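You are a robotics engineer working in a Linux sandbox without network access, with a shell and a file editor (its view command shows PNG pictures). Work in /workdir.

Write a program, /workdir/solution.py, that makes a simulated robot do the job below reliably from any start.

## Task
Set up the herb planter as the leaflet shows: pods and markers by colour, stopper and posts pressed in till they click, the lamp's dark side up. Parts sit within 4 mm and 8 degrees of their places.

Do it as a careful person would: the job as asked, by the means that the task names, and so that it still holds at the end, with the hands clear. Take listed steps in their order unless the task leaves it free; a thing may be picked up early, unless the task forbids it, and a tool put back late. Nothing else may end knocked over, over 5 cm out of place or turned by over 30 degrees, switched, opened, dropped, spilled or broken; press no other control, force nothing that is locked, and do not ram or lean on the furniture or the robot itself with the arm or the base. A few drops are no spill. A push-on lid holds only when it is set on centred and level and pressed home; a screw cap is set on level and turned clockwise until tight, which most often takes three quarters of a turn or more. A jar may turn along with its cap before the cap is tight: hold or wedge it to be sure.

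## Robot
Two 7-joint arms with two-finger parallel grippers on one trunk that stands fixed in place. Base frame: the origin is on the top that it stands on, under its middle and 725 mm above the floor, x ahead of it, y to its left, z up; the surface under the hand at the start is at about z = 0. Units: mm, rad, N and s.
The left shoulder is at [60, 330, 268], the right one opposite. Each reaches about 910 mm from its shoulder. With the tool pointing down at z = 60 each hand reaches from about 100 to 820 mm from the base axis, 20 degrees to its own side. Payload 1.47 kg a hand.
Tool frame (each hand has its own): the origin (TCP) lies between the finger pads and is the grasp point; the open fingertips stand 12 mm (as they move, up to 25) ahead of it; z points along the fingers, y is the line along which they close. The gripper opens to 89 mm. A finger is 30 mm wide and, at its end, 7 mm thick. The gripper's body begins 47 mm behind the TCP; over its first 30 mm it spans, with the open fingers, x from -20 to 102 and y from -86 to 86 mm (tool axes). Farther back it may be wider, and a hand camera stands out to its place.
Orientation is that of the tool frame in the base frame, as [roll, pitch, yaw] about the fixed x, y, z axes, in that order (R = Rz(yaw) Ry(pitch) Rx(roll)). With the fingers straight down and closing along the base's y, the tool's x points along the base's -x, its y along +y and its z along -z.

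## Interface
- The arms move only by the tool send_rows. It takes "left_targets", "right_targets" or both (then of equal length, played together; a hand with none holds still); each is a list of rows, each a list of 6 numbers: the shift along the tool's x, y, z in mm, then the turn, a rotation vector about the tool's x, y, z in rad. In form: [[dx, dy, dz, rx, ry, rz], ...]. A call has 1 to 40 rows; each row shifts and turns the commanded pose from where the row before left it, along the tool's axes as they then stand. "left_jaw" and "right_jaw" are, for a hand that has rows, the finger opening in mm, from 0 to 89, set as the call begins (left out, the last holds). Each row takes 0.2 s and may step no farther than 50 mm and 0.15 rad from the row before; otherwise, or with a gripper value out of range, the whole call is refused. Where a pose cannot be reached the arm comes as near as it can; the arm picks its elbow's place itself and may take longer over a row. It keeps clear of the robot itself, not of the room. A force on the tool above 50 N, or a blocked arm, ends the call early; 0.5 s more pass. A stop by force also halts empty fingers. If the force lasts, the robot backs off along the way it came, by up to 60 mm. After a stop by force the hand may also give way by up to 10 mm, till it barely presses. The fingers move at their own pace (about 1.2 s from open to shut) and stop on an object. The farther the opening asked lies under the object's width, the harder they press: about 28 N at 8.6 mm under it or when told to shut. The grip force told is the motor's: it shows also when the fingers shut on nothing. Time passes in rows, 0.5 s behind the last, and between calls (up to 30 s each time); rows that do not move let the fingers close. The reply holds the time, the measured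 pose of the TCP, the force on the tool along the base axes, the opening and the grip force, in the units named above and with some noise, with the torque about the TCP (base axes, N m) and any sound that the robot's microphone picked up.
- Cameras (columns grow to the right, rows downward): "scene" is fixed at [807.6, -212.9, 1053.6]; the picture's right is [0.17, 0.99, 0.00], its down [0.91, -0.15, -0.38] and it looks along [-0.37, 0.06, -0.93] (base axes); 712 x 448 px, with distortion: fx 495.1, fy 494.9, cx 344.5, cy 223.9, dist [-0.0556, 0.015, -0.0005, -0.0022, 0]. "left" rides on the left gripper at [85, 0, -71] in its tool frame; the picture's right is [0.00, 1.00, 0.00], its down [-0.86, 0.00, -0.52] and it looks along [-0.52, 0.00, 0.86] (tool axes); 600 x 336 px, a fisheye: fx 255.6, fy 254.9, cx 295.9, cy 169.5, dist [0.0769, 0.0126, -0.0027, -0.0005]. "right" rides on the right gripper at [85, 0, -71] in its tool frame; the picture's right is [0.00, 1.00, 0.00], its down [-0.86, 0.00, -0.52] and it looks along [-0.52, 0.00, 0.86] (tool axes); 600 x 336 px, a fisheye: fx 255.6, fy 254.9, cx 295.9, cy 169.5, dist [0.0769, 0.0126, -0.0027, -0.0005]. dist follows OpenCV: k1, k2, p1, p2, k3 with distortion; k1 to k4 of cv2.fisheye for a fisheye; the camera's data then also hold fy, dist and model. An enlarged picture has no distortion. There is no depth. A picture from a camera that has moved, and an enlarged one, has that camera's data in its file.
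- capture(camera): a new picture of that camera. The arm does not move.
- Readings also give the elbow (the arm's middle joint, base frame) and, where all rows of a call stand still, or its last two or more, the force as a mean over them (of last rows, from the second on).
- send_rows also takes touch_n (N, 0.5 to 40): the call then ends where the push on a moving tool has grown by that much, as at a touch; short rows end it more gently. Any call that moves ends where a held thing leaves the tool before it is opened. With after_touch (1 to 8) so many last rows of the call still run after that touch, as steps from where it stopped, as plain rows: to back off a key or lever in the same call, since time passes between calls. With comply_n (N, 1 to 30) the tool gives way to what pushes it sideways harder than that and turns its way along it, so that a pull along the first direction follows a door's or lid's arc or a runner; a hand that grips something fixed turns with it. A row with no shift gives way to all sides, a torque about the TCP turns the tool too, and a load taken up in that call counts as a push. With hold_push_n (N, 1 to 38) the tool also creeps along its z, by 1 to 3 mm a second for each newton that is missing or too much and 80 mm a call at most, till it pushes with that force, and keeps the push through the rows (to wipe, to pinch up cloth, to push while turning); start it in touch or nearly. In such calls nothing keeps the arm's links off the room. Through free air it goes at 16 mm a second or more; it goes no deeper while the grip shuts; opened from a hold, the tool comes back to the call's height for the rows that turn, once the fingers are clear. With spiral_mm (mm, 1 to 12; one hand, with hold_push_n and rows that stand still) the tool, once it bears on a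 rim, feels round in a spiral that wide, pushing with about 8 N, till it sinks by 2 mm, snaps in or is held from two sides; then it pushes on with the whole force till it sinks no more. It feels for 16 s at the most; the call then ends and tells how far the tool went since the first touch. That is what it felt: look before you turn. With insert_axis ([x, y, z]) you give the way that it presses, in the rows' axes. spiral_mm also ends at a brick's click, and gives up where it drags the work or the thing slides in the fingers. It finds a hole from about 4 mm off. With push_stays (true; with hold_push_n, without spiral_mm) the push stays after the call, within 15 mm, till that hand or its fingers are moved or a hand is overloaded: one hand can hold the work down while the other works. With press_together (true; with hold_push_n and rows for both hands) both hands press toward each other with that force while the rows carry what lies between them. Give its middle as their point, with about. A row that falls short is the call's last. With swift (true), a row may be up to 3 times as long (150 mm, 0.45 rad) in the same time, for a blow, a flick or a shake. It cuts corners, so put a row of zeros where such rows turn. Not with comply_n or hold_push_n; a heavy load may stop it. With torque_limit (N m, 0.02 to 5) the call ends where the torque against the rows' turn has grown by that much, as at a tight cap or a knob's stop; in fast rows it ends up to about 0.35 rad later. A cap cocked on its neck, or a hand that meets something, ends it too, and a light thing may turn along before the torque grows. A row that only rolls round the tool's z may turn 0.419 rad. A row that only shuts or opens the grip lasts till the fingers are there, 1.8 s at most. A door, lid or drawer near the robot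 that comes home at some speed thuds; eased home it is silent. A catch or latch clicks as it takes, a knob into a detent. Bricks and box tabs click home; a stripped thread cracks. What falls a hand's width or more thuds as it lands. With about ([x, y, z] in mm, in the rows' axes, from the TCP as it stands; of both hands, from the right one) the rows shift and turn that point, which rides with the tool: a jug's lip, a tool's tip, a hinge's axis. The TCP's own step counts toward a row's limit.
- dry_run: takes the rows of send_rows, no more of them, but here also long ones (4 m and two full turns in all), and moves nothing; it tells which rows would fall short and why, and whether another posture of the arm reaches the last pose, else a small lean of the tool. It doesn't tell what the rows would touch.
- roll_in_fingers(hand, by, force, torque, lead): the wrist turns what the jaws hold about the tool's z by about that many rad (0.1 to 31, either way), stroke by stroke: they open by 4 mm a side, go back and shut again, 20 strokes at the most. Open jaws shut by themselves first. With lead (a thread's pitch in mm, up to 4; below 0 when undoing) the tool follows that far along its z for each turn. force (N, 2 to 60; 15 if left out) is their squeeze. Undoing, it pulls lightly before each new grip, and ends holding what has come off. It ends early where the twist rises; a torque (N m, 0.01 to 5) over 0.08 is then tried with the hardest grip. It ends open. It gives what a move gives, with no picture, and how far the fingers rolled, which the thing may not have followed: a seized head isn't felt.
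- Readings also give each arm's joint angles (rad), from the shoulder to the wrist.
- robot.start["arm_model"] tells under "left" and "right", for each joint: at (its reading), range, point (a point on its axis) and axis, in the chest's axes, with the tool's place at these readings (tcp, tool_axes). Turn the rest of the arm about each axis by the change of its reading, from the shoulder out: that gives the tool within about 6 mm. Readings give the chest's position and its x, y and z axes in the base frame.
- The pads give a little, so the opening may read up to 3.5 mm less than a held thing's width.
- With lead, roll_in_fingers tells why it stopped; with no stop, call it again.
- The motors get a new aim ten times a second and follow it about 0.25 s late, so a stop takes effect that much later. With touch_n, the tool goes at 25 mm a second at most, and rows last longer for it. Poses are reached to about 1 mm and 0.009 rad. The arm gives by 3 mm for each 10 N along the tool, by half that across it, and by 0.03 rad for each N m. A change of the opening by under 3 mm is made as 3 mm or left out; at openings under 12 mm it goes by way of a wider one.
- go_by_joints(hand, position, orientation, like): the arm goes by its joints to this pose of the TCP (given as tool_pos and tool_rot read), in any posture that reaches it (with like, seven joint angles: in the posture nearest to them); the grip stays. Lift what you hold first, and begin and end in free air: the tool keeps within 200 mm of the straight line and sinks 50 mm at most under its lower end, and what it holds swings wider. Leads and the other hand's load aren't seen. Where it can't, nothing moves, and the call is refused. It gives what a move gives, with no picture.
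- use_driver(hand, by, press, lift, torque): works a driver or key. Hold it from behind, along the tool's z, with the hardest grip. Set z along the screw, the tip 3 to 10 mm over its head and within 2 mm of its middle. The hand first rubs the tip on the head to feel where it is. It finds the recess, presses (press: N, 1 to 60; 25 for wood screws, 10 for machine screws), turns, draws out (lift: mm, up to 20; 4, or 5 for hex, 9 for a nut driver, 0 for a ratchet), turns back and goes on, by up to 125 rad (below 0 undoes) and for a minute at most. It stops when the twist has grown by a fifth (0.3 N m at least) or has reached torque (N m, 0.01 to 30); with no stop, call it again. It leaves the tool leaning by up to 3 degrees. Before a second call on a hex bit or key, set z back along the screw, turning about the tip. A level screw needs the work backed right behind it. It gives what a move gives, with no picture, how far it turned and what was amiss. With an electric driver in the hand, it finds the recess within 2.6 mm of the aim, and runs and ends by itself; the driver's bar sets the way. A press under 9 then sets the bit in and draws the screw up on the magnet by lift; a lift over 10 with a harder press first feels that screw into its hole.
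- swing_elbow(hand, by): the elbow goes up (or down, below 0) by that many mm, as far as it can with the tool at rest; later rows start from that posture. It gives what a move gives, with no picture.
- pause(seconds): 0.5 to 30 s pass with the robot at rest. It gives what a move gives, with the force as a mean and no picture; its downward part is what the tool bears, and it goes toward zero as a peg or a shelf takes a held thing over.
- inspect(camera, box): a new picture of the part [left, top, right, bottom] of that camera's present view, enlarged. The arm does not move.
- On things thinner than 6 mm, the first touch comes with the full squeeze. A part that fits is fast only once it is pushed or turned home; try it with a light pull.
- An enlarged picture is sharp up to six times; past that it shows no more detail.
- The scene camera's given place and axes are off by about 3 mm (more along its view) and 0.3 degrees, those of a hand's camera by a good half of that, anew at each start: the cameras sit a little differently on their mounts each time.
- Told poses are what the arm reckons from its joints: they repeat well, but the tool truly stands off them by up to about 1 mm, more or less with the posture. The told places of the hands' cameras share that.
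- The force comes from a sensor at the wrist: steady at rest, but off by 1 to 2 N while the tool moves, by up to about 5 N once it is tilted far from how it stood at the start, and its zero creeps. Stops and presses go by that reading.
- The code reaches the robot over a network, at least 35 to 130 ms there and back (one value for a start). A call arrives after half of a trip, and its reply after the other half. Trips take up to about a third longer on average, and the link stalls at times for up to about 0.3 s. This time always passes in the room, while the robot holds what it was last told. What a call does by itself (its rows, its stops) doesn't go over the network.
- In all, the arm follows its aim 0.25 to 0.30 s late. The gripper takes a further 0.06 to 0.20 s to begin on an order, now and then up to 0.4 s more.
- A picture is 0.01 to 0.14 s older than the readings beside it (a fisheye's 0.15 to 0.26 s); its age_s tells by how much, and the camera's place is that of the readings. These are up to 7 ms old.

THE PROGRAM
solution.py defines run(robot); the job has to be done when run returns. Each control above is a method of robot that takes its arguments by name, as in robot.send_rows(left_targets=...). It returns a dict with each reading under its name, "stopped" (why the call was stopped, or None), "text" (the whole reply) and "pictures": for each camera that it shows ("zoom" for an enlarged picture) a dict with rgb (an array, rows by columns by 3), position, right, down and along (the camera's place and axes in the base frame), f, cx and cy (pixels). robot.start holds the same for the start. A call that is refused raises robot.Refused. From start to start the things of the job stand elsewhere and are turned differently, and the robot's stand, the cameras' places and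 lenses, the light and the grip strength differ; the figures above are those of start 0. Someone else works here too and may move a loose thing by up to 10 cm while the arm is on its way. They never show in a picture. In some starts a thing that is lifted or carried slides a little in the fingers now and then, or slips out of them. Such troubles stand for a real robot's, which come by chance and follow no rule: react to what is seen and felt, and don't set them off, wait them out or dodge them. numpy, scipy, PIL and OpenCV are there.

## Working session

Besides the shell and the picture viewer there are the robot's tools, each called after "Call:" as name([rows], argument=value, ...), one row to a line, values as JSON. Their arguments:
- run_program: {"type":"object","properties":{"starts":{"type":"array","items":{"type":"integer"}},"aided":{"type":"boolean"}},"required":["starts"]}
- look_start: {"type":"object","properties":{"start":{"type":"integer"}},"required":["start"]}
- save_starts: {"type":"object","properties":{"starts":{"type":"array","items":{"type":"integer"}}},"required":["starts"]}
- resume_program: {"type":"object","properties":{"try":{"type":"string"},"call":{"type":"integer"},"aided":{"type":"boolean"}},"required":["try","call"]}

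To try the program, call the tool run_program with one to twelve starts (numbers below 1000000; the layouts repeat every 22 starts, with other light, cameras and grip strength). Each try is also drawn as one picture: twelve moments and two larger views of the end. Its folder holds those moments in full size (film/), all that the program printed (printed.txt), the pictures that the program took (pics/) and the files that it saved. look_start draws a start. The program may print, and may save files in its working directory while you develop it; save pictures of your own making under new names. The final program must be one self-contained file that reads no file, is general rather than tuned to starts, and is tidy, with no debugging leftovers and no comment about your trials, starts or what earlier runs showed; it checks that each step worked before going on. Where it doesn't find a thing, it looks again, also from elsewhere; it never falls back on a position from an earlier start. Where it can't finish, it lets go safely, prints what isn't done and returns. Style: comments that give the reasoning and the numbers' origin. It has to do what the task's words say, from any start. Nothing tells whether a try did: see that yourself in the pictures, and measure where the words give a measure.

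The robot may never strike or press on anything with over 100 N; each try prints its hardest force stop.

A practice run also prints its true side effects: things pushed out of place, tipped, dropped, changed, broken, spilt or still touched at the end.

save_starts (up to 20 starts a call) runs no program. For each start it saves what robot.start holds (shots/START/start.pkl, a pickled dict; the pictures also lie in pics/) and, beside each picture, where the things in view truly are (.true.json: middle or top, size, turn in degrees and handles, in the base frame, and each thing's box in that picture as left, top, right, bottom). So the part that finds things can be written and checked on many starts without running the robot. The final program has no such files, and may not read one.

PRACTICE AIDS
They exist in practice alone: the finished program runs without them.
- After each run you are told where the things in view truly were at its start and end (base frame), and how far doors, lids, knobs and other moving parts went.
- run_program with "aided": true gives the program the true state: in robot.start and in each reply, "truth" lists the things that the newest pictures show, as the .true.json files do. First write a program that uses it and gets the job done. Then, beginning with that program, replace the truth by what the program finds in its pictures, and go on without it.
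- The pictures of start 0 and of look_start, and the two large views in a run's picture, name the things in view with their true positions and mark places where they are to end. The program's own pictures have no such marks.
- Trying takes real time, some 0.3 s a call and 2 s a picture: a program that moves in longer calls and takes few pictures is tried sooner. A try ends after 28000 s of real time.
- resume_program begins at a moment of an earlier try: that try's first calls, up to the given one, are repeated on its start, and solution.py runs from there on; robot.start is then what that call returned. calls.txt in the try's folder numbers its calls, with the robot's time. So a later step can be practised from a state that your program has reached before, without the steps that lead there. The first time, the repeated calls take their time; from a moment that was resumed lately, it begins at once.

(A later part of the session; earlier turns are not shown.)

Call:
run_program(starts=[198,200,201,202,204,207,208,211,212,215,216,217], aided=true)

```text
start 198: the program ran to its end; ended at 770 s after 601 calls; force stops 0; side effects: none; picture: runs/029_start198/film.png
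truly, at the start (base frame, mm): herb planter middle [481.0, -156.0, 42.0], turned 135.0 degrees; seed basket middle [692.0, -337.0, 34.0], turned 168.0 degrees; green seed pod middle [622.0, -363.0, 36.0], turned 163.0 degrees; seedling dome middle [474.0, 12.0, 31.0], turned 73.0 degrees; green herb marker middle [174.0, -38.0, 52.0], turned 135.0 degrees; seed basket middle [666.0, -527.0, 21.0], turned 48.0 degrees; purple seed pod middle [286.0, -36.0, 36.0], turned 103.0 degrees; seedling dome middle [306.0, 127.0, 31.0], turned 134.0 degrees; purple herb marker middle [262.0, 49.0, 52.0], turned 135.0 degrees; seed basket middle [544.0, -424.0, 34.0], turned 135.0 degrees; red seed pod middle [658.0, -216.0, 36.0], turned 73.0 degrees; seedling dome middle [374.0, 80.0, 31.0], turned -28.0 degrees; red herb marker middle [218.0, 6.0, 52.0], turned 135.0 degrees; grow lamp middle [396.0, -240.0, 59.0], turned 135.0 degrees; filler stopper middle [230.0, -53.0, 22.0], turned 135.0 degrees; lamp post middle [502.0, -389.0, 79.0], turned 135.0 degrees
truly, at the end (base frame, mm): herb planter middle [481.0, -156.0, 42.0], turned 135.0 degrees; seed basket middle [540.0, -195.0, 62.0], turned 180.0 degrees; green seed pod middle [540.0, -195.0, 68.0], turned -161.0 degrees; seedling dome middle [539.0, -195.0, 91.0], turned 35.0 degrees; green herb marker middle [484.0, -202.0, 80.0], turned -45.0 degrees; seed basket middle [440.0, -97.0, 62.0], turned 87.0 degrees; purple seed pod middle [490.0, -146.0, 68.0], turned 96.0 degrees; seedling dome middle [440.0, -97.0, 91.0], turned 74.0 degrees; purple herb marker middle [436.0, -152.0, 80.0], turned -45.0 degrees; seed basket middle [489.0, -146.0, 62.0], turned -145.0 degrees; red seed pod middle [441.0,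 -97.0, 68.0], turned 83.0 degrees; seedling dome middle [489.0, -146.0, 91.0], turned -52.0 degrees; red herb marker middle [385.0, -102.0, 80.0], turned -45.0 degrees; grow lamp middle [465.0, -171.0, 167.0], turned 135.0 degrees; filler stopper middle [587.0, -230.0, 74.0], turned 173.0 degrees; lamp post middle [560.0, -266.0, 107.0], turned 144.0 degrees
The planter is set up.

start 200: the program ran to its end; ended at 763 s after 627 calls; force stops 0; side effects: none; picture: runs/029_start200/film.png
truly, at the start (base frame, mm): herb planter middle [540.0, -54.0, 42.0], turned 88.0 degrees; seed basket middle [548.0, -344.0, 34.0], turned -154.0 degrees; green seed pod middle [464.0, -287.0, 36.0], turned 88.0 degrees; seedling dome middle [600.0, 170.0, 31.0], turned -84.0 degrees; green herb marker middle [415.0, 250.0, 52.0], turned 88.0 degrees; seed basket middle [462.0, -442.0, 22.0], turned -8.0 degrees; purple seed pod middle [492.0, 135.0, 36.0], turned -16.0 degrees; seedling dome middle [625.0, 279.0, 31.0], turned -134.0 degrees; purple herb marker middle [538.0, 247.0, 52.0], turned 88.0 degrees; seed basket middle [306.0, -320.0, 21.0], turned -85.0 degrees; red seed pod middle [559.0, -240.0, 36.0], turned -114.0 degrees; seedling dome middle [631.0, -53.0, 31.0], turned -24.0 degrees; red herb marker middle [476.0, 248.0, 52.0], turned 88.0 degrees; grow lamp middle [420.0, -50.0, 59.0], turned 88.0 degrees; filler stopper middle [442.0, 199.0, 22.0], turned 88.0 degrees; lamp post middle [386.0, -229.0, 79.0], turned 88.0 degrees
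truly, at the end (base frame, mm): herb planter middle [540.0, -54.0, 42.0], turned 88.0 degrees; seed basket middle [551.0, -124.0, 62.0], turned -143.0 degrees; green seed pod middle [552.0, -123.0, 68.0], turned 102.0 degrees; seedling dome middle [554.0, 16.0, 91.0], turned -139.0 degrees; green herb marker middle [510.0, -88.0, 80.0], turned 89.0 degrees; seed basket middle [553.0, -53.0, 62.0], turned 43.0 degrees; purple seed pod middle [553.0, -53.0, 68.0], turned -108.0 degrees; seedling dome middle [552.0, -54.0, 91.0], turned 172.0 degrees; purple herb marker middle [512.0, -19.0, 80.0], turned 88.0 degrees; seed basket middle [555.0, 15.0, 62.0], turned 123.0 degrees; red seed pod middle [555.0, 15.0, 68.0], turned -155.0 degrees; seedling dome middle [551.0, -124.0, 91.0], turned 1.0 degrees; red herb marker middle [514.0, 53.0, 80.0], turned 88.0 degrees; grow lamp middle [518.0, -52.0, 167.0], turned 89.0 degrees; filler stopper middle [559.0, -182.0, 74.0], turned 113.0 degrees; lamp post middle [515.0, -187.0, 107.0], turned 61.0 degrees
The planter is set up.

start 201: the program ran to its end; ended at 656 s after 528 calls; force stops 0; side effects: none; picture: runs/029_start201/film.png
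truly, at the start (base frame, mm): herb planter middle [501.0, -34.0, 42.0], turned 92.0 degrees; seed basket middle [405.0, -424.0, 22.0], turned 168.0 degrees; green seed pod middle [459.0, -266.0, 36.0], turned 89.0 degrees; seedling dome middle [343.0, -70.0, 28.0], turned -13.0 degrees; green herb marker middle [406.0, 270.0, 52.0], turned 89.0 degrees; seed basket middle [484.0, -428.0, 22.0], turned -20.0 degrees; purple seed pod middle [446.0, 166.0, 36.0], turned 61.0 degrees; seedling dome middle [541.0, 189.0, 31.0], turned -23.0 degrees; purple herb marker middle [530.0, 268.0, 52.0], turned 89.0 degrees; seed basket middle [349.0, -284.0, 34.0], turned 68.0 degrees; red seed pod middle [619.0, -201.0, 36.0], turned 42.0 degrees; seedling dome middle [629.0, 25.0, 31.0], turned 153.0 degrees; red herb marker middle [468.0, 269.0, 52.0], turned 89.0 degrees; grow lamp middle [414.0, -30.0, 59.0], turned 89.0 degrees; filler stopper middle [434.0, 220.0, 22.0], turned 89.0 degrees; lamp post middle [380.0, -209.0, 79.0], turned 89.0 degrees
truly, at the end (base frame, mm): herb planter middle [501.0, -34.0, 42.0], turned 92.0 degrees; seed basket middle [516.0, -104.0, 62.0], turned -158.0 degrees; green seed pod middle [517.0, -104.0, 68.0], turned 111.0 degrees; seedling dome middle [511.0, 37.0, 91.0], turned -113.0 degrees; green herb marker middle [472.0, -70.0, 80.0], turned 92.0 degrees; seed basket middle [514.0, -33.0, 62.0], turned 20.0 degrees; purple seed pod middle [515.0, -33.0, 68.0], turned -69.0 degrees; seedling dome middle [513.0, -34.0, 91.0], turned -46.0 degrees; purple herb marker middle [470.0, 1.0, 80.0], turned 92.0 degrees; seed basket middle [512.0, 37.0, 62.0], turned 76.0 degrees; red seed pod middle [512.0, 37.0, 68.0], turned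 64.0 degrees; seedling dome middle [516.0, -103.0, 91.0], turned 167.0 degrees; red herb marker middle [468.0, 70.0, 80.0], turned 92.0 degrees; grow lamp middle [479.0, -34.0, 167.0], turned 92.0 degrees; filler stopper middle [528.0, -161.0, 74.0], turned 129.0 degrees; lamp post middle [475.0, 100.0, 107.0], turned -157.0 degrees
The planter is set up.

start 202: the program ran to its end; ended at 663 s after 556 calls; force stops 0; side effects: none; picture: runs/029_start202/film.png
truly, at the start (base frame, mm): herb planter middle [536.0, -43.0, 42.0], turned 89.0 degrees; seed basket middle [505.0, -429.0, 22.0], turned -135.0 degrees; green seed pod middle [463.0, -277.0, 36.0], turned 89.0 degrees; seedling dome middle [366.0, 9.0, 31.0], turned 62.0 degrees; green herb marker middle [407.0, 259.0, 52.0], turned 89.0 degrees; seed basket middle [427.0, -424.0, 22.0], turned -84.0 degrees; purple seed pod middle [469.0, 158.0, 36.0], turned 89.0 degrees; seedling dome middle [629.0, 31.0, 31.0], turned -27.0 degrees; purple herb marker middle [530.0, 257.0, 52.0], turned 89.0 degrees; seed basket middle [388.0, -276.0, 34.0], turned 89.0 degrees; red seed pod middle [517.0, -290.0, 36.0], turned 83.0 degrees; seedling dome middle [634.0, 193.0, 31.0], turned 160.0 degrees; red herb marker middle [469.0, 258.0, 52.0], turned 89.0 degrees; grow lamp middle [416.0, -41.0, 59.0], turned 89.0 degrees; filler stopper middle [435.0, 209.0, 22.0], turned 89.0 degrees; lamp post middle [384.0, -221.0, 79.0], turned 89.0 degrees
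truly, at the end (base frame, mm): herb planter middle [536.0, -43.0, 42.0], turned 89.0 degrees; seed basket middle [549.0, -113.0, 62.0], turned -99.0 degrees; green seed pod middle [549.0, -114.0, 68.0], turned 95.0 degrees; seedling dome middle [548.0, -113.0, 91.0], turned 93.0 degrees; green herb marker middle [507.0, -76.0, 80.0], turned 89.0 degrees; seed basket middle [549.0, -43.0, 62.0], turned -47.0 degrees; purple seed pod middle [548.0, -42.0, 68.0], turned 68.0 degrees; seedling dome middle [549.0, -44.0, 91.0], turned 23.0 degrees; purple herb marker middle [507.0, -8.0, 80.0], turned 89.0 degrees; seed basket middle [550.0, 27.0, 62.0], turned -9.0 degrees; red seed pod middle [551.0, 27.0, 68.0], turned 92.0 degrees; seedling dome middle [550.0, 27.0, 91.0], turned 116.0 degrees; red herb marker middle [509.0, 64.0, 80.0], turned 89.0 degrees; grow lamp middle [514.0, -42.0, 167.0], turned 89.0 degrees; filler stopper middle [557.0, -171.0, 74.0], turned 108.0 degrees; lamp post middle [513.0, -177.0, 107.0], turned 70.0 degrees
The planter is set up.

start 204: the program ran to its end; ended at 704 s after 559 calls; force stops 0; side effects: none; picture: runs/029_start204/film.png
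truly, at the start (base frame, mm): herb planter middle [552.0, -156.0, 42.0], turned 135.0 degrees; seed basket middle [779.0, -313.0, 34.0], turned -91.0 degrees; green seed pod middle [668.0, -371.0, 36.0], turned 135.0 degrees; seedling dome middle [511.0, 20.0, 31.0], turned -61.0 degrees; green herb marker middle [245.0, -38.0, 52.0], turned 135.0 degrees; seed basket middle [815.0, -412.0, 22.0], turned 166.0 degrees; purple seed pod middle [352.0, -27.0, 36.0], turned 87.0 degrees; seedling dome middle [453.0, 111.0, 31.0], turned -17.0 degrees; purple herb marker middle [332.0, 49.0, 52.0], turned 135.0 degrees; seed basket middle [439.0, -292.0, 34.0], turned -142.0 degrees; red seed pod middle [686.0, -304.0, 36.0], turned 135.0 degrees; seedling dome middle [658.0, -101.0, 31.0], turned 137.0 degrees; red herb marker middle [288.0, 6.0, 52.0], turned 135.0 degrees; grow lamp middle [467.0, -240.0, 59.0], turned 135.0 degrees; filler stopper middle [301.0, -53.0, 22.0], turned 135.0 degrees; lamp post middle [573.0, -389.0, 79.0], turned 135.0 degrees
truly, at the end (base frame, mm): herb planter middle [551.0, -156.0, 42.0], turned 135.0 degrees; seed basket middle [560.0, -147.0, 62.0], turned -64.0 degrees; green seed pod middle [610.0, -197.0, 68.0], turned 125.0 degrees; seedling dome middle [610.0, -196.0, 91.0], turned -92.0 degrees; green herb marker middle [555.0, -202.0, 80.0], turned -45.0 degrees; seed basket middle [511.0, -98.0, 62.0], turned -158.0 degrees; purple seed pod middle [561.0, -147.0, 68.0], turned 18.0 degrees; seedling dome middle [560.0, -147.0, 91.0], turned -75.0 degrees; purple herb marker middle [506.0, -153.0, 80.0], turned -45.0 degrees; seed basket middle [611.0, -197.0, 62.0], turned -159.0 degrees; red seed pod middle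 [511.0, -97.0, 68.0], turned 177.0 degrees; seedling dome middle [511.0, -98.0, 91.0], turned 100.0 degrees; red herb marker middle [456.0, -103.0, 80.0], turned -45.0 degrees; grow lamp middle [536.0, -171.0, 167.0], turned 135.0 degrees; filler stopper middle [658.0, -231.0, 74.0], turned 173.0 degrees; lamp post middle [441.0, -77.0, 107.0], turned -110.0 degrees
The planter is set up.

start 207: the program ran to its end; ended at 863 s after 670 calls; force stops 0; side effects: none; picture: runs/029_start207/film.png
truly, at the start (base frame, mm): herb planter middle [552.0, -156.0, 42.0], turned 135.0 degrees; seed basket middle [676.0, -563.0, 22.0], turned 147.0 degrees; green seed pod middle [668.0, -371.0, 36.0], turned 135.0 degrees; seedling dome middle [589.0, -8.0, 27.0], turned -147.0 degrees; green herb marker middle [245.0, -38.0, 52.0], turned 135.0 degrees; seed basket middle [768.0, -366.0, 34.0], turned -158.0 degrees; purple seed pod middle [361.0, -64.0, 36.0], turned 135.0 degrees; seedling dome middle [649.0, -65.0, 27.0], turned -57.0 degrees; purple herb marker middle [332.0, 49.0, 52.0], turned 135.0 degrees; seed basket middle [377.0, -301.0, 22.0], turned 135.0 degrees; red seed pod middle [704.0, -332.0, 36.0], turned 121.0 degrees; seedling dome middle [409.0, 100.0, 31.0], turned 174.0 degrees; red herb marker middle [288.0, 6.0, 52.0], turned 135.0 degrees; grow lamp middle [467.0, -240.0, 59.0], turned 135.0 degrees; filler stopper middle [301.0, -53.0, 22.0], turned 135.0 degrees; lamp post middle [573.0, -389.0, 79.0], turned 135.0 degrees
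truly, at the end (base frame, mm): herb planter middle [551.0, -156.0, 42.0], turned 135.0 degrees; seed basket middle [610.0, -197.0, 62.0], turned 180.0 degrees; green seed pod middle [611.0, -197.0, 68.0], turned 132.0 degrees; seedling dome middle [511.0, -98.0, 91.0], turned 149.0 degrees; green herb marker middle [555.0, -203.0, 80.0], turned -45.0 degrees; seed basket middle [561.0, -146.0, 62.0], turned -118.0 degrees; purple seed pod middle [561.0, -146.0, 68.0], turned 104.0 degrees; seedling dome middle [559.0, -147.0, 91.0], turned -88.0 degrees; purple herb marker middle [505.0, -153.0, 80.0], turned -45.0 degrees; seed basket middle [511.0, -97.0, 62.0], turned -87.0 degrees; red seed pod middle [511.0, -97.0, 68.0], turned 167.0 degrees; seedling dome middle [610.0, -196.0, 91.0], turned 125.0 degrees; red herb marker middle [456.0, -104.0, 80.0], turned -45.0 degrees; grow lamp middle [535.0, -172.0, 167.0], turned 135.0 degrees; filler stopper middle [658.0, -231.0, 74.0], turned 179.0 degrees; lamp post middle [441.0, -77.0, 107.0], turned -107.0 degrees
Setback: the fingers met something beside the dome.
The planter is set up.

start 208: the program ran to its end; ended at 648 s after 527 calls; force stops 0; side effects: none; picture: runs/029_start208/film.png
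truly, at the start (base frame, mm): herb planter middle [535.0, 12.0, 42.0], turned 89.0 degrees; seed basket middle [488.0, -322.0, 34.0], turned 129.0 degrees; green seed pod middle [460.0, -221.0, 36.0], turned 89.0 degrees; seedling dome middle [658.0, 304.0, 31.0], turned 55.0 degrees; green herb marker middle [409.0, 316.0, 52.0], turned 89.0 degrees; seed basket middle [335.0, -373.0, 22.0], turned 166.0 degrees; purple seed pod middle [484.0, 201.0, 36.0], turned 87.0 degrees; seedling dome middle [649.0, 78.0, 31.0], turned -75.0 degrees; purple herb marker middle [533.0, 313.0, 52.0], turned 89.0 degrees; seed basket middle [626.0, -124.0, 34.0], turned -102.0 degrees; red seed pod middle [563.0, -197.0, 36.0], turned 26.0 degrees; seedling dome middle [611.0, 218.0, 31.0], turned -90.0 degrees; red herb marker middle [471.0, 314.0, 52.0], turned 89.0 degrees; grow lamp middle [416.0, 15.0, 59.0], turned 89.0 degrees; filler stopper middle [437.0, 265.0, 22.0], turned 89.0 degrees; lamp post middle [381.0, -164.0, 79.0], turned 89.0 degrees
truly, at the end (base frame, mm): herb planter middle [535.0, 12.0, 42.0], turned 89.0 degrees; seed basket middle [547.0, -57.0, 62.0], turned 164.0 degrees; green seed pod middle [547.0, -57.0, 68.0], turned 122.0 degrees; seedling dome middle [548.0, 13.0, 91.0], turned -6.0 degrees; green herb marker middle [504.0, -21.0, 80.0], turned 88.0 degrees; seed basket middle [550.0, 82.0, 62.0], turned -36.0 degrees; purple seed pod middle [550.0, 12.0, 68.0], turned 78.0 degrees; seedling dome middle [550.0, 82.0, 91.0], turned -114.0 degrees; purple herb marker middle [506.0, 47.0, 80.0], turned 88.0 degrees; seed basket middle [549.0, 12.0, 62.0], turned -98.0 degrees; red seed pod middle [550.0, 83.0, 68.0], turned 77.0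 degrees; seedling dome middle [546.0, -58.0, 91.0], turned -140.0 degrees; red herb marker middle [508.0, 118.0, 80.0], turned 88.0 degrees; grow lamp middle [514.0, 14.0, 167.0], turned 89.0 degrees; filler stopper middle [554.0, -116.0, 74.0], turned 144.0 degrees; lamp post middle [517.0, 147.0, 107.0], turned -150.0 degrees
The planter is set up.

start 211: the program ran to its end; ended at 919 s after 684 calls; force stops 0; side effects: none; picture: runs/029_start211/film.png
truly, at the start (base frame, mm): herb planter middle [538.0, 225.0, 42.0], turned 178.0 degrees; seed basket middle [850.0, 175.0, 34.0], turned 67.0 degrees; green seed pod middle [752.0, 170.0, 36.0], turned 175.0 degrees; seedling dome middle [583.0, 326.0, 31.0], turned -160.0 degrees; green herb marker middle [235.0, 99.0, 52.0], turned 178.0 degrees; seed basket middle [869.0, 83.0, 34.0], turned -74.0 degrees; purple seed pod middle [336.0, 161.0, 36.0], turned 178.0 degrees; seedling dome middle [444.0, 365.0, 26.0], turned 178.0 degrees; purple herb marker middle [238.0, 223.0, 52.0], turned 178.0 degrees; seed basket middle [803.0, 81.0, 34.0], turned -82.0 degrees; red seed pod middle [728.0, 272.0, 36.0], turned 22.0 degrees; seedling dome middle [369.0, 339.0, 31.0], turned -125.0 degrees; red herb marker middle [236.0, 161.0, 52.0], turned 178.0 degrees; grow lamp middle [535.0, 106.0, 59.0], turned 178.0 degrees; filler stopper middle [285.0, 127.0, 22.0], turned 178.0 degrees; lamp post middle [714.0, 71.0, 79.0], turned 178.0 degrees
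truly, at the end (base frame, mm): herb planter middle [538.0, 226.0, 42.0], turned 178.0 degrees; seed basket middle [609.0, 237.0, 62.0], turned 48.0 degrees; green seed pod middle [609.0, 238.0, 68.0], turned 160.0 degrees; seedling dome middle [609.0, 237.0, 91.0], turned -122.0 degrees; green herb marker middle [572.0, 194.0, 80.0], turned -2.0 degrees; seed basket middle [539.0, 236.0, 62.0], turned -46.0 degrees; purple seed pod middle [540.0, 237.0, 68.0], turned -120.0 degrees; seedling dome middle [467.0, 240.0, 91.0], turned 104.0 degrees; purple herb marker middle [503.0, 197.0, 80.0], turned 178.0 degrees; seed basket middle [468.0, 239.0, 62.0], turned -60.0 degrees; red seed pod middle [468.0, 239.0, 68.0], turned 30.0 degrees; seedling dome middle [538.0, 237.0, 91.0], turned -136.0 degrees; red herb marker middle [432.0, 197.0, 80.0], turned 178.0 degrees; grow lamp middle [538.0, 203.0, 167.0], turned 178.0 degrees; filler stopper middle [666.0, 244.0, 74.0], turned -38.0 degrees; lamp post middle [403.0, 207.0, 107.0], turned -67.0 degrees
Setback: the left hand was stopped on its way.
The planter is set up.

start 212: the program ran to its end; ended at 760 s after 577 calls; force stops 0; side effects: none; picture: runs/029_start212/film.png
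truly, at the start (base frame, mm): herb planter middle [530.0, -150.0, 42.0], turned 90.0 degrees; seed basket middle [462.0, -511.0, 28.0], turned -146.0 degrees; green seed pod middle [460.0, -385.0, 36.0], turned 90.0 degrees; seedling dome middle [660.0, 194.0, 25.0], turned 90.0 degrees; green herb marker middle [396.0, 150.0, 52.0], turned 90.0 degrees; seed basket middle [344.0, -512.0, 27.0], turned 146.0 degrees; purple seed pod middle [480.0, 42.0, 36.0], turned 68.0 degrees; seedling dome middle [636.0, 28.0, 31.0], turned -64.0 degrees; purple herb marker middle [520.0, 150.0, 52.0], turned 90.0 degrees; seed basket middle [405.0, -392.0, 34.0], turned 97.0 degrees; red seed pod middle [588.0, -388.0, 36.0], turned -79.0 degrees; seedling dome middle [667.0, -165.0, 26.0], turned 26.0 degrees; red herb marker middle [458.0, 150.0, 52.0], turned 90.0 degrees; grow lamp middle [410.0, -150.0, 59.0], turned 90.0 degrees; filler stopper middle [425.0, 100.0, 22.0], turned 90.0 degrees; lamp post middle [380.0, -330.0, 79.0], turned 90.0 degrees
truly, at the end (base frame, mm): herb planter middle [530.0, -150.0, 42.0], turned 90.0 degrees; seed basket middle [542.0, -149.0, 62.0], turned -100.0 degrees; green seed pod middle [540.0, -220.0, 68.0], turned 112.0 degrees; seedling dome middle [543.0, -80.0, 91.0], turned 6.0 degrees; green herb marker middle [500.0, -185.0, 80.0], turned 90.0 degrees; seed basket middle [541.0, -220.0, 62.0], turned -150.0 degrees; purple seed pod middle [543.0, -149.0, 68.0], turned 22.0 degrees; seedling dome middle [542.0, -220.0, 91.0], turned -55.0 degrees; purple herb marker middle [500.0, -115.0, 80.0], turned 91.0 degrees; seed basket middle [543.0, -80.0, 62.0], turned -150.0 degrees; red seed pod middle [544.0, -80.0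, 68.0], turned -31.0 degrees; seedling dome middle [541.0, -150.0, 91.0], turned 85.0 degrees; red herb marker middle [500.0, -45.0, 80.0], turned 90.0 degrees; grow lamp middle [508.0, -149.0, 167.0], turned 90.0 degrees; filler stopper middle [552.0, -278.0, 74.0], turned 33.0 degrees; lamp post middle [508.0, -284.0, 107.0], turned 99.0 degrees
The planter is set up.

start 215: the program ran to its end; ended at 780 s after 606 calls; force stops 1, the hardest at 50 N; side effects: none; picture: runs/029_start215/film.png
truly, at the start (base frame, mm): herb planter middle [530.0, 0.0, 42.0], turned 90.0 degrees; seed basket middle [496.0, -361.0, 27.0], turned -14.0 degrees; green seed pod middle [460.0, -235.0, 36.0], turned 90.0 degrees; seedling dome middle [371.0, -45.0, 31.0], turned -89.0 degrees; green herb marker middle [396.0, 300.0, 52.0], turned 90.0 degrees; seed basket middle [326.0, -307.0, 22.0], turned -104.0 degrees; purple seed pod middle [460.0, 200.0, 36.0], turned 90.0 degrees; seedling dome middle [624.0, 283.0, 31.0], turned -77.0 degrees; purple herb marker middle [520.0, 300.0, 52.0], turned 90.0 degrees; seed basket middle [301.0, -100.0, 22.0], turned 80.0 degrees; red seed pod middle [563.0, -224.0, 36.0], turned 128.0 degrees; seedling dome middle [660.0, 127.0, 28.0], turned -48.0 degrees; red herb marker middle [458.0, 300.0, 52.0], turned 90.0 degrees; grow lamp middle [410.0, 0.0, 59.0], turned 90.0 degrees; filler stopper middle [425.0, 250.0, 22.0], turned 90.0 degrees; lamp post middle [380.0, -180.0, 79.0], turned 90.0 degrees
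truly, at the end (base frame, mm): herb planter middle [530.0, 0.0, 42.0], turned 90.0 degrees; seed basket middle [543.0, -70.0, 62.0], turned 88.0 degrees; green seed pod middle [543.0, -69.0, 68.0], turned 119.0 degrees; seedling dome middle [543.0, 71.0, 91.0], turned -124.0 degrees; green herb marker middle [501.0, -34.0, 80.0], turned 90.0 degrees; seed basket middle [543.0, 0.0, 62.0], turned -162.0 degrees; purple seed pod middle [544.0, -1.0, 68.0], turned 55.0 degrees; seedling dome middle [543.0, -70.0, 91.0], turned -113.0 degrees; purple herb marker middle [499.0, 34.0, 80.0], turned 90.0 degrees; seed basket middle [543.0, 70.0, 62.0], turned -44.0 degrees; red seed pod middle [544.0, 70.0, 68.0], turned 169.0 degrees; seedling dome middle [542.0, 0.0, 91.0], turned -105.0 degrees; red herb marker middle [499.0, 105.0, 80.0], turned 90.0 degrees; grow lamp middle [508.0, 0.0, 167.0], turned 90.0 degrees; filler stopper middle [552.0, -128.0, 74.0], turned 131.0 degrees; lamp post middle [508.0, 134.0, 107.0], turned -158.0 degrees
The planter is set up.

start 216: the program ran to its end; ended at 777 s after 613 calls; force stops 0; side effects: none; picture: runs/029_start216/film.png
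truly, at the start (base frame, mm): herb planter middle [540.0, 235.0, 42.0], turned 178.0 degrees; seed basket middle [832.0, 176.0, 34.0], turned -14.0 degrees; green seed pod middle [772.0, 156.0, 36.0], turned 178.0 degrees; seedling dome middle [479.0, 63.0, 31.0], turned -91.0 degrees; green herb marker middle [235.0, 114.0, 52.0], turned 178.0 degrees; seed basket middle [908.0, 227.0, 22.0], turned -26.0 degrees; purple seed pod middle [355.0, 153.0, 36.0], turned 75.0 degrees; seedling dome middle [217.0, 334.0, 31.0], turned 17.0 degrees; purple herb marker middle [240.0, 238.0, 52.0], turned 178.0 degrees; seed basket middle [567.0, 3.0, 22.0], turned 1.0 degrees; red seed pod middle [760.0, 265.0, 36.0], turned -139.0 degrees; seedling dome middle [533.0, 352.0, 31.0], turned -24.0 degrees; red herb marker middle [237.0, 176.0, 52.0], turned 178.0 degrees; grow lamp middle [535.0, 115.0, 59.0], turned 178.0 degrees; filler stopper middle [286.0, 141.0, 22.0], turned 178.0 degrees; lamp post middle [714.0, 78.0, 79.0], turned 178.0 degrees
truly, at the end (base frame, mm): herb planter middle [540.0, 235.0, 42.0], turned 178.0 degrees; seed basket middle [611.0, 245.0, 62.0], turned -27.0 degrees; green seed pod middle [611.0, 245.0, 68.0], turned 168.0 degrees; seedling dome middle [542.0, 247.0, 91.0], turned -10.0 degrees; green herb marker middle [574.0, 204.0, 80.0], turned -3.0 degrees; seed basket middle [541.0, 247.0, 62.0], turned -33.0 degrees; purple seed pod middle [541.0, 247.0, 68.0], turned 151.0 degrees; seedling dome middle [470.0, 250.0, 91.0], turned 19.0 degrees; purple herb marker middle [503.0, 207.0, 80.0], turned 178.0 degrees; seed basket middle [469.0, 251.0, 62.0], turned 133.0 degrees; red seed pod middle [469.0, 251.0, 68.0], turned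 -161.0 degrees; seedling dome middle [611.0, 245.0, 91.0], turned -60.0 degrees; red herb marker middle [434.0, 210.0, 80.0], turned 177.0 degrees; grow lamp middle [540.0, 213.0, 167.0], turned 177.0 degrees; filler stopper middle [669.0, 252.0, 74.0], turned -75.0 degrees; lamp post middle [405.0, 219.0, 107.0], turned 52.0 degrees
The planter is set up.

start 217: the program ran to its end; ended at 672 s after 548 calls; force stops 0; side effects: none; picture: runs/029_start217/film.png
truly, at the start (base frame, mm): herb planter middle [548.0, -138.0, 42.0], turned 88.0 degrees; seed basket middle [461.0, -528.0, 21.0], turned 174.0 degrees; green seed pod middle [475.0, -386.0, 36.0], turned 9.0 degrees; seedling dome middle [571.0, 66.0, 31.0], turned 88.0 degrees; green herb marker middle [426.0, 167.0, 52.0], turned 88.0 degrees; seed basket middle [393.0, -489.0, 28.0], turned 21.0 degrees; purple seed pod middle [503.0, 51.0, 36.0], turned -179.0 degrees; seedling dome middle [629.0, 149.0, 31.0], turned 88.0 degrees; purple herb marker middle [550.0, 162.0, 52.0], turned 88.0 degrees; seed basket middle [366.0, -211.0, 34.0], turned 176.0 degrees; red seed pod middle [582.0, -379.0, 36.0], turned -69.0 degrees; seedling dome middle [662.0, -29.0, 31.0], turned -71.0 degrees; red herb marker middle [488.0, 165.0, 52.0], turned 88.0 degrees; grow lamp middle [428.0, -133.0, 59.0], turned 88.0 degrees; filler stopper middle [453.0, 116.0, 22.0], turned 88.0 degrees; lamp post middle [391.0, -312.0, 79.0], turned 88.0 degrees
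truly, at the end (base frame, mm): herb planter middle [548.0, -138.0, 42.0], turned 88.0 degrees; seed basket middle [564.0, -68.0, 62.0], turned -32.0 degrees; green seed pod middle [558.0, -208.0, 68.0], turned 16.0 degrees; seedling dome middle [558.0, -209.0, 91.0], turned 65.0 degrees; green herb marker middle [517.0, -172.0, 80.0], turned 88.0 degrees; seed basket middle [561.0, -138.0, 62.0], turned 129.0 degrees; purple seed pod middle [561.0, -138.0, 68.0], turned -117.0 degrees; seedling dome middle [563.0, -68.0, 91.0], turned 36.0 degrees; purple herb marker middle [520.0, -102.0, 80.0], turned 88.0 degrees; seed basket middle [558.0, -208.0, 62.0], turned -174.0 degrees; red seed pod middle [564.0, -67.0, 68.0], turned -30.0 degrees; seedling dome middle [561.0, -138.0, 91.0], turned -41.0 degrees; red herb marker middle [522.0, -32.0, 80.0], turned 88.0 degrees; grow lamp middle [527.0, -136.0, 167.0], turned 88.0 degrees; filler stopper middle [565.0, -267.0, 74.0], turned 144.0 degrees; lamp post middle [531.0, -3.0, 107.0], turned 145.0 degrees
The planter is set up.
```

```bash
cd /workdir && for s in 207 211; do echo "== $s"; grep -B5 -A6 -m1 "TROUBLE" runs/029_start$s/log.txt | cut -c1-200; done; echo == 215; grep -B22 -A8 -m1 ">>.*stopped.*\(above\|50\|overload\|too\)" runs/029_start215/log.txt | cut -c1-220
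```

```text
== 207
286 402s planter s0.89/74 [0.62 0.17 0.24] T[0.2 0.9 0.5] tilt 0/0 dyaw -0.0
290 406s check s0.85/33 [-0.05 -0.43 -0.12] 0.00 T[-0.9 -0.1 0.3] tilt 0/0
290 406s ===== dome
290 406s plan right 0.09 [410.85 100.65 48.3 ] [-0. -0. -1.] 70 direct
295 411s measure dome s0.81/141 moved [-1.29 -0.65 -0. ] T[ 0.6 -0. -0.5] tilt 0/0
298 416s TROUBLE the fingers met something beside the dome
311 421s again dome e2 tilt 32/24; post [ 308. -116. 79.] t0.0
311 421s ===== dome
311 421s plan right 0.43 [431.39 47.22 48.3 ] [-0. -0. -1.] 70 direct
317 436s measure dome s0.82/141 moved [-0.92 -1.06 -0. ] T[ 0.5 0.2 -0.5] tilt 0/0
321 442s last s0.79/142 [-0.01 0.07 -0.32]
322 444s grip 51.10 27.90 [-1.1 -0.3 -0.1]
== 211
49 61s plan left 2.32 [843.73 175.13 57.64] [ 0.5 -0.04 -0.87] 62 direct
55 92s measure basket s0.97/82 moved [-0.44 0.76 -0. ] T[-0. 0.3 -0. ] tilt 0/0
59 98s last s0.85/110 [-0.08 0.28 -0.09]
60 100s grip 43.20 27.50 [ 0.1 -0.5 0.4]
62 103s >> stopped in row 5 (left hand): the held thing left the tool; the commanded pose is now the measured one
62 103s TROUBLE the left hand was stopped on its way
74 110s again dome e2 tilt 29/19; post [335. 86. 79.] t0.0
74 110s ===== basket
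85 125s measure basket s0.83/220 moved [-0.39 0.9 0.01] T[0.3 0.7 0. ] tilt 0/0
85 125s plan left 1.86 [824.48 185.09 57.64] [ 0.48 -0.13 -0.87] 62 direct
94 138s measure basket s0.85/220 moved [-0.6 0.68 0.01] T[ 0.3 -0. 0. ] tilt 0/0
94 138s plan left 1.86 [823.73 185.11 57.65] [ 0.49 -0.09 -0.87] 62 direct
== 215
9 12s TRUTH MOVED seed basket [301.0, -100.0, 22.0] -> [314.0, -101.0, 21.0] 90
10 13s TRUTH MOVED seed basket [314.0, -101.0, 21.0] -> [322.0, -101.0, 21.0] 90
25 33s calib left [ 0.21 -0.18 -2.25] [0.93 0.93 0.95] T[-0.1 0. 0. ] tilt 0/0 dyaw -0.1
42 52s calib right [ 2. 2.07 -3.78] [0.99 0.97 0.95] T[0.2 0.1 0. ] tilt 0/0 dyaw -0.2
55 58s survey dome e2 tilt 38/26; basket e1 tilt 105/90; post [386. 200. 79.] t0.0 [-0.26 1.62 2.23]
55 58s leaflet ['green', 'purple', 'red']
55 58s ===== basket
55 58s plan right 1.11 [ 495.41 -370.24 51.86] [-0. 0.36 -0.93] 62 direct
65 99s measure basket s0.84/220 moved [ 0.88 -0.77 -0.27] T[ 0.3 -0.8 0.9] tilt 23/21
65 99s plan right 0.81 [ 495.66 -368.28 52.24] [ 0.06 0.14 -0.99] 62 direct
70 108s measure basket s0.82/330 moved [-0. 0.08 0.03] T[ 0.3 -0.7 0.9] tilt 21/21
74 113s last s0.82/110 [-0.26 0.16 -0.37]
75 114s grip 44.00 28.00 [ 0.2 -0.1 0.8]
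79 122s load s0.71/104 change 0.10 was T[-0.1 0.4 0.8] tilt 0/1 now T[-0.1 0.3 0.8] tilt 0/1
80 122s planter s0.96/193 [0.1 0.18 0.04] T[0.3 0.3 0.1] tilt 0/0 dyaw -0.1
85 127s down 13.73 28.23 True [ 0.5 -0.4 0.8] T[0. 0.5 0.3] tilt 0/1
86 128s again down 27.83 True [ 0. -0.1 0.1]
88 147s >> the right tool went since the first touch: [0.5, 0.9, 0.1]|stopped in row 2 (right hand): the force on the tool passed its limit at 50 N (the readings are from after the stop); the commanded pose is now the me
88 147s spiral 11.32 [ 0. -0.4 0.3] [ 0.71 -0.9 11.32]
91 149s planter s0.96/144 [-0.07 -0.22 -0.13] T[ 0.2 0.1 -0.1] tilt 0/0 dyaw -0.2
95 154s check s0.86/75 [-0.38 -0.05 0.13] 0.00 T[ 0. 0.1 -0.1] tilt 0/0
95 154s ===== basket
95 154s plan right 0.98 [ 328.76 -306.31 46.98] [-0.26 0. -0.97] 62 direct
100 160s measure basket s0.84/110 moved [-0.14 -0.52 -0. ] T[-0.9 0.2 -0. ] tilt 0/0
107 167s last s0.73/110 [ 0.39 -0.24 -0.09]
108 169s grip 42.80 27.70 [0.5 0. 0.5]
```

```bash
cd /workdir && grep -E "^8[4-9] " runs/029_start215/calls.log | cut -c1-700; grep -h "^88 " runs/029_start215/log.txt; echo; for d in runs/02[25789]_start*; do grep -H -B3 " spiral " $d/log.txt | grep -v "planter\|load" | sed "s#runs/##; s#/log.txt##; s/the right tool//; s/the left tool//" | cut -c1-170; done | head -90
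```

```text
84 125.7 send_rows {'right_targets': 1} 
85 127.4 send_rows {'touch_n': 7, 'right_targets': 9} stopped in row 6 (right hand): the force on the tool changed by as much as was asked; the commanded pose now lies on the row's line, as far along as the tool got
86 128.5 send_rows {'touch_n': 7, 'right_targets': 5} stopped in row 3 (right hand): the force on the tool changed by as much as was asked; the commanded pose now lies on the row's line, as far along as the tool got
87 129.7 pause {'seconds': 0.6} 
88 147.4 send_rows {'hold_push_n': 8, 'spiral_mm': 4, 'insert_axis': [-0.26, 0.0, 0.97], 'right_targets': 2} the right tool went since the first touch: [0.5, 0.9, 0.1]|stopped in row 2 (right hand): the force on the tool passed its limit at 50 N (the readings are from after the stop); the commanded pose is now the measured one
89 148.2 send_rows {'touch_n': 7, 'right_targets': 1} 
88 147s >> the right tool went since the first touch: [0.5, 0.9, 0.1]|stopped in row 2 (right hand): the force on the tool passed its limit at 50 N (the readings are from after the stop); the commanded pose is now the measured one
88 147s spiral 11.32 [ 0. -0.4 0.3] [ 0.71 -0.9 11.32]

025_start140-126 166s down 10.07 27.78 True [-0.8 0.2 0.2] T[ 1.4 -1.4 0. ] tilt 0/0
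025_start140-128 175s >>  went since the first touch: [-0.9, -0.9, -18.9]|stopped in row 2 (right hand): it sank and bears again, or is held from two sides; the commanded
025_start140:128 175s spiral 9.08 [ 0.2 -0.2 0.9] [-0.83 0.08 9.08]
025_start144-322 393s down 0.00 11.38 True [0. 0.1 0.6] T[0.7 0.3 0.4] tilt 0/1
025_start144-324 398s >>  went since the first touch: [-0.4, 1.7, -11.3]|stopped in row 2 (right hand): it sank and bears again, or is held from two sides; the commanded 
025_start144:324 398s spiral -0.51 [-0.2 0.2 0.4] [ 0.63 -2.78 -0.52]
025_start148-597 723s down 0.00 11.93 True [-0.6 -1.6 -0.8] T[-1.1 -0.9 -0.5] tilt 0/0 dyaw 0.1
025_start148-599 729s >>  went since the first touch: [-1.5, -1.0, -13.0]|stopped in row 2 (right hand): it sank and bears again, or is held from two sides; the commanded
025_start148:599 729s spiral -0.07 [ 0.1 -1.3 0.1] [-0.5 0.94 -0.06]
025_start150-174 248s down 19.34 28.97 True [-0.6 0.4 -0.8] T[-0.5 -0.6 0.9] tilt 0/4
025_start150-176 268s >>  went since the first touch: [-2.8, -2.2, -0.5]
025_start150-177 268s ease [456.9 243.4 97.1] [ 1.4 -1. 0.2]
025_start150:177 268s spiral 15.87 [ 1.6 -0.8 -0.3] [ 2.41 1.62 15.87]
--
025_start150-312 446s ease [542.7 247.8 108.1] [ 0.5 -0.3 2.7]
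025_start150-313 446s ease [542.5 247.9 108.1] [ 0.5 -0.4 2.6]
025_start150-314 447s ease [542.2 248. 108.1] [-0.2 0.1 0.9]
025_start150:314 447s spiral -0.35 [0.7 0.2 0.6] [-1.39 -1.01 -0.35]
025_start152-340 446s >>  went since the first touch: [-0.7, 4.0, -0.3]
025_start152-341 447s ease [ 523.3 -118.2 107.5] [-0.2 -2.5 2.9]
025_start152-342 448s ease [ 522.5 -118.4 107.2] [ 0.5 -1.5 0.7]
025_start152:342 448s spiral -0.85 [ 0.4 -2. 0.4] [-4.15 -0.03 -0.85]
025_start153-324 430s down 0.00 11.51 True [ 0. -0.5 1.7] T[ 0.7 -0.3 -0.1] tilt 0/0
025_start153-326 436s >>  went since the first touch: [1.2, 0.7, -11.7]|stopped in row 2 (left hand): it sank and bears again, or is held from two sides; the commanded po
025_start153:326 436s spiral -0.59 [-0.8 0. 1. ] [-1.14 -1.48 -0.6 ]
027_start154-198 274s down 20.12 29.32 True [ 0. -0.4 -0.4] T[ 0.4 -0.7 -0.3] tilt 0/1
027_start154-199 275s again down 27.42 True [-0.1 -0.6 0.3]
027_start154-201 281s >>  went since the first touch: [-0.9, -1.0, -11.5]|stopped in row 2 (right hand): it sank and bears again, or is held from two sides; the commanded
027_start154:201 281s spiral 15.80 [0.3 0.1 0.6] [-0.67 1.12 15.8 ]
027_start158-547 666s ease [510.9 -41.9 180.5] [ 2.5 -1.2 -0.4]
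027_start158-548 666s ease [510.9 -41.8 180.5] [ 1.1 -2.1 -0.6]
027_start158-549 667s ease [510.9 -41.8 180.5] [ 1.4 -2.4 -0.5]
027_start158:549 667s spiral -0.45 [ 2. -2.3 -2.1] [ 0.02 3.51 -0.45]
027_start164-250 322s again down 10.58 True [ 0.6 -0.4 -0.6]
027_start164-252 328s >>  went since the first touch: [1.9, 3.1, -10.1]|stopped in row 2 (left hand): it sank and bears again, or is held from two sides; the commanded po
027_start164-252 328s TRUTH MOVED seed basket [545.0, -57.0, 62.0] -> [548.0, -56.0, 62.0] 0
027_start164:252 328s spiral -0.22 [ 0.3 0. -0.1] [ 1.93 -3.08 -0.22]
--
027_start164-393 510s down 0.00 30.27 True [ 0.4 -0.2 -0.8] T[ 0.5 0.3 -0.5] tilt 0/0 dyaw -179.6
027_start164-394 511s again down 30.58 True [ 0.2 -0.1 -0.6]
027_start164-396 517s >>  went since the first touch: [-0.5, 0.8, -30.9]|stopped in row 2 (left hand): it sank and bears again, or is held from two sides; the commanded p
027_start164:396 517s spiral -0.13 [ 0.2 -0.7 0.1] [ 0.95 -1.09 -0.13]
027_start168-172 250s down 14.21 29.23 True [-0.8 0.3 0.7] T[-2.4 2.6 -1.7] tilt 1/1
027_start168-173 252s again down 29.23 True [-0.8 0.2 0.7]
027_start168-175 260s >>  went since the first touch: [-1.6, 2.0, -15.5]|stopped in row 2 (right hand): it sank and bears again, or is held from two sides; the commanded 
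027_start168:175 260s spiral 13.49 [-0.4 0.2 0.6] [ 2.01 1.81 13.5 ]
027_start173-75 106s down 11.22 26.94 True [-0.2 -0.3 0.5] T[-1.4 0.4 -0.8] tilt 0/1
027_start173-76 107s again down 26.44 True [-0.5 -0.2 -0.1]
027_start173-78 116s >>  went since the first touch: [-2.5, -1.1, 0.5]|stopped in row 2 (right hand): it sank and bears again, or is held from two sides; the commanded po
027_start173:78 116s spiral 7.67 [ 0. -0.1 0.4] [-0.79 1.2 7.67]
--
027_start173-148 212s down 19.21 26.31 True [ 1.6 -1.8 -1.4] T[-2.1 -0.1 -0.6] tilt 1/1
027_start173-149 213s again down 25.98 True [ 1.6 -1.9 -2.4]
027_start173-151 221s >>  went since the first touch: [-1.1, -1.6, 0.0]|stopped in row 2 (right hand): it sank and bears again, or is held from two sides; the commanded p
027_start173:151 221s spiral 15.13 [ 1.7 -1.5 -1.8] [-0.61 0.45 15.13]
--
027_start173-422 576s ease [523.2 -31.1 127.4] [-2. -1.1 1.3]
027_start173-423 577s ease [523.3 -31.1 127.4] [-2.2 -1.2 1. ]
027_start173-424 578s ease [523.1 -31. 128. ] [-0.6 -1.1 -0.4]
027_start173:424 578s spiral -0.36 [-1. -0.7 -0.4] [ 0.53 -1.19 -0.36]
--
027_start173-578 747s down 0.00 11.88 True [ 0.2 -0.8 -0.3] T[-1. -0.9 -0.4] tilt 0/0 dyaw -0.2
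027_start173-579 748s again down 10.88 True [ 0. -2.2 -0.8]
027_start173-581 752s >>  went since the first touch: [-0.9, 0.2, -10.3]|stopped in row 2 (right hand): it sank and bears again, or is held from two sides; the commanded 
027_start173:581 752s spiral -0.82 [-0.4 -1. 0.3] [-0.76 -0.08 -0.82]
028_start161-319 414s ease [541.7 43.1 106.1] [1. 0.2 5.3]
028_start161-320 415s ease [541.3 43.1 105.8] [ 2.2 -0.8 2.4]
028_start161-321 416s ease [541.4 43.1 105.9] [ 1.5 -0.4 1.3]
028_start161:321 416s spiral -1.07 [ 0.8 -0.2 1.4] [-1.77 -1.44 -1.07]
028_start163-661 868s down 0.00 31.32 True [-0.3 1.1 0.9] T[-0.3 -0.4 0.1] tilt 0/1
028_start163-662 870s again down 31.32 True [-0.6 1. 1.2]
028_start163-664 879s >>  went since the first touch: [1.6, 0.2, -30.8]|stopped in row 2 (right hand): it sank and bears again, or is held from two sides; the commanded p
028_start163:664 879s spiral 0.43 [-0.6 0.9 2. ] [ 0.01 -0.55 0.43]
028_start184-399 516s ease [497.5 29.6 127.4] [-1.2 -2. -0.8]
028_start184-400 517s ease [497.5 29.7 127.4] [-1.4 -2.1 -0.7]
028_start184-401 518s ease [497.3 29.7 128.1] [-0.9 -0.9 -0.6]
028_start184:401 518s spiral 0.84 [-0.3 -1.2 -0.7] [ 0.33 -1.43 0.84]
--
028_start184-542 664s down 0.00 12.20 True [-0.4 -1.7 -0.9] T[-0.2 -1.1 -0.1] tilt 0/0 dyaw -0.4
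028_start184-543 665s again down 12.10 True [-0.7 -1.2 -0.6]
028_start184-545 669s >>  went since the first touch: [-0.8, -0.3, -12.2]|stopped in row 2 (right hand): it sank and bears again, or is held from two sides; the commanded
028_start184:545 669s spiral -0.40 [-0.4 -0.9 -0.5] [-0.67 -0.37 -0.41]
028_start188-276 365s ease [550.2 -59.9 108.4] [2.4 2. 1.9]
028_start188-277 366s ease [550.4 -59.7 108.5] [1.6 0.6 2. ]
028_start188-278 366s ease [550.4 -59.7 108.5] [1.9 0.6 1.7]
028_start188:278 366s spiral -0.72 [2.6 0.7 1.1] [-1.29 -0.87 -0.72]
028_start192-571 713s down 0.00 12.69 True [ 0.2 -1. -0.5] T[ 0.1 -1.9 -0.4] tilt 0/0 dyaw -0.1
028_start192-572 714s again down 12.79 True [ 0. -1.1 0. ]
028_start192-574 718s >>  went since the first touch: [-0.6, -1.5, -12.9]|stopped in row 2 (right hand): it sank and bears again, or is held from two sides; the commanded
028_start192:574 718s spiral -0.01 [ 0.3 -0.5 -0.1] [-1.63 -0.08 -0.01]
```

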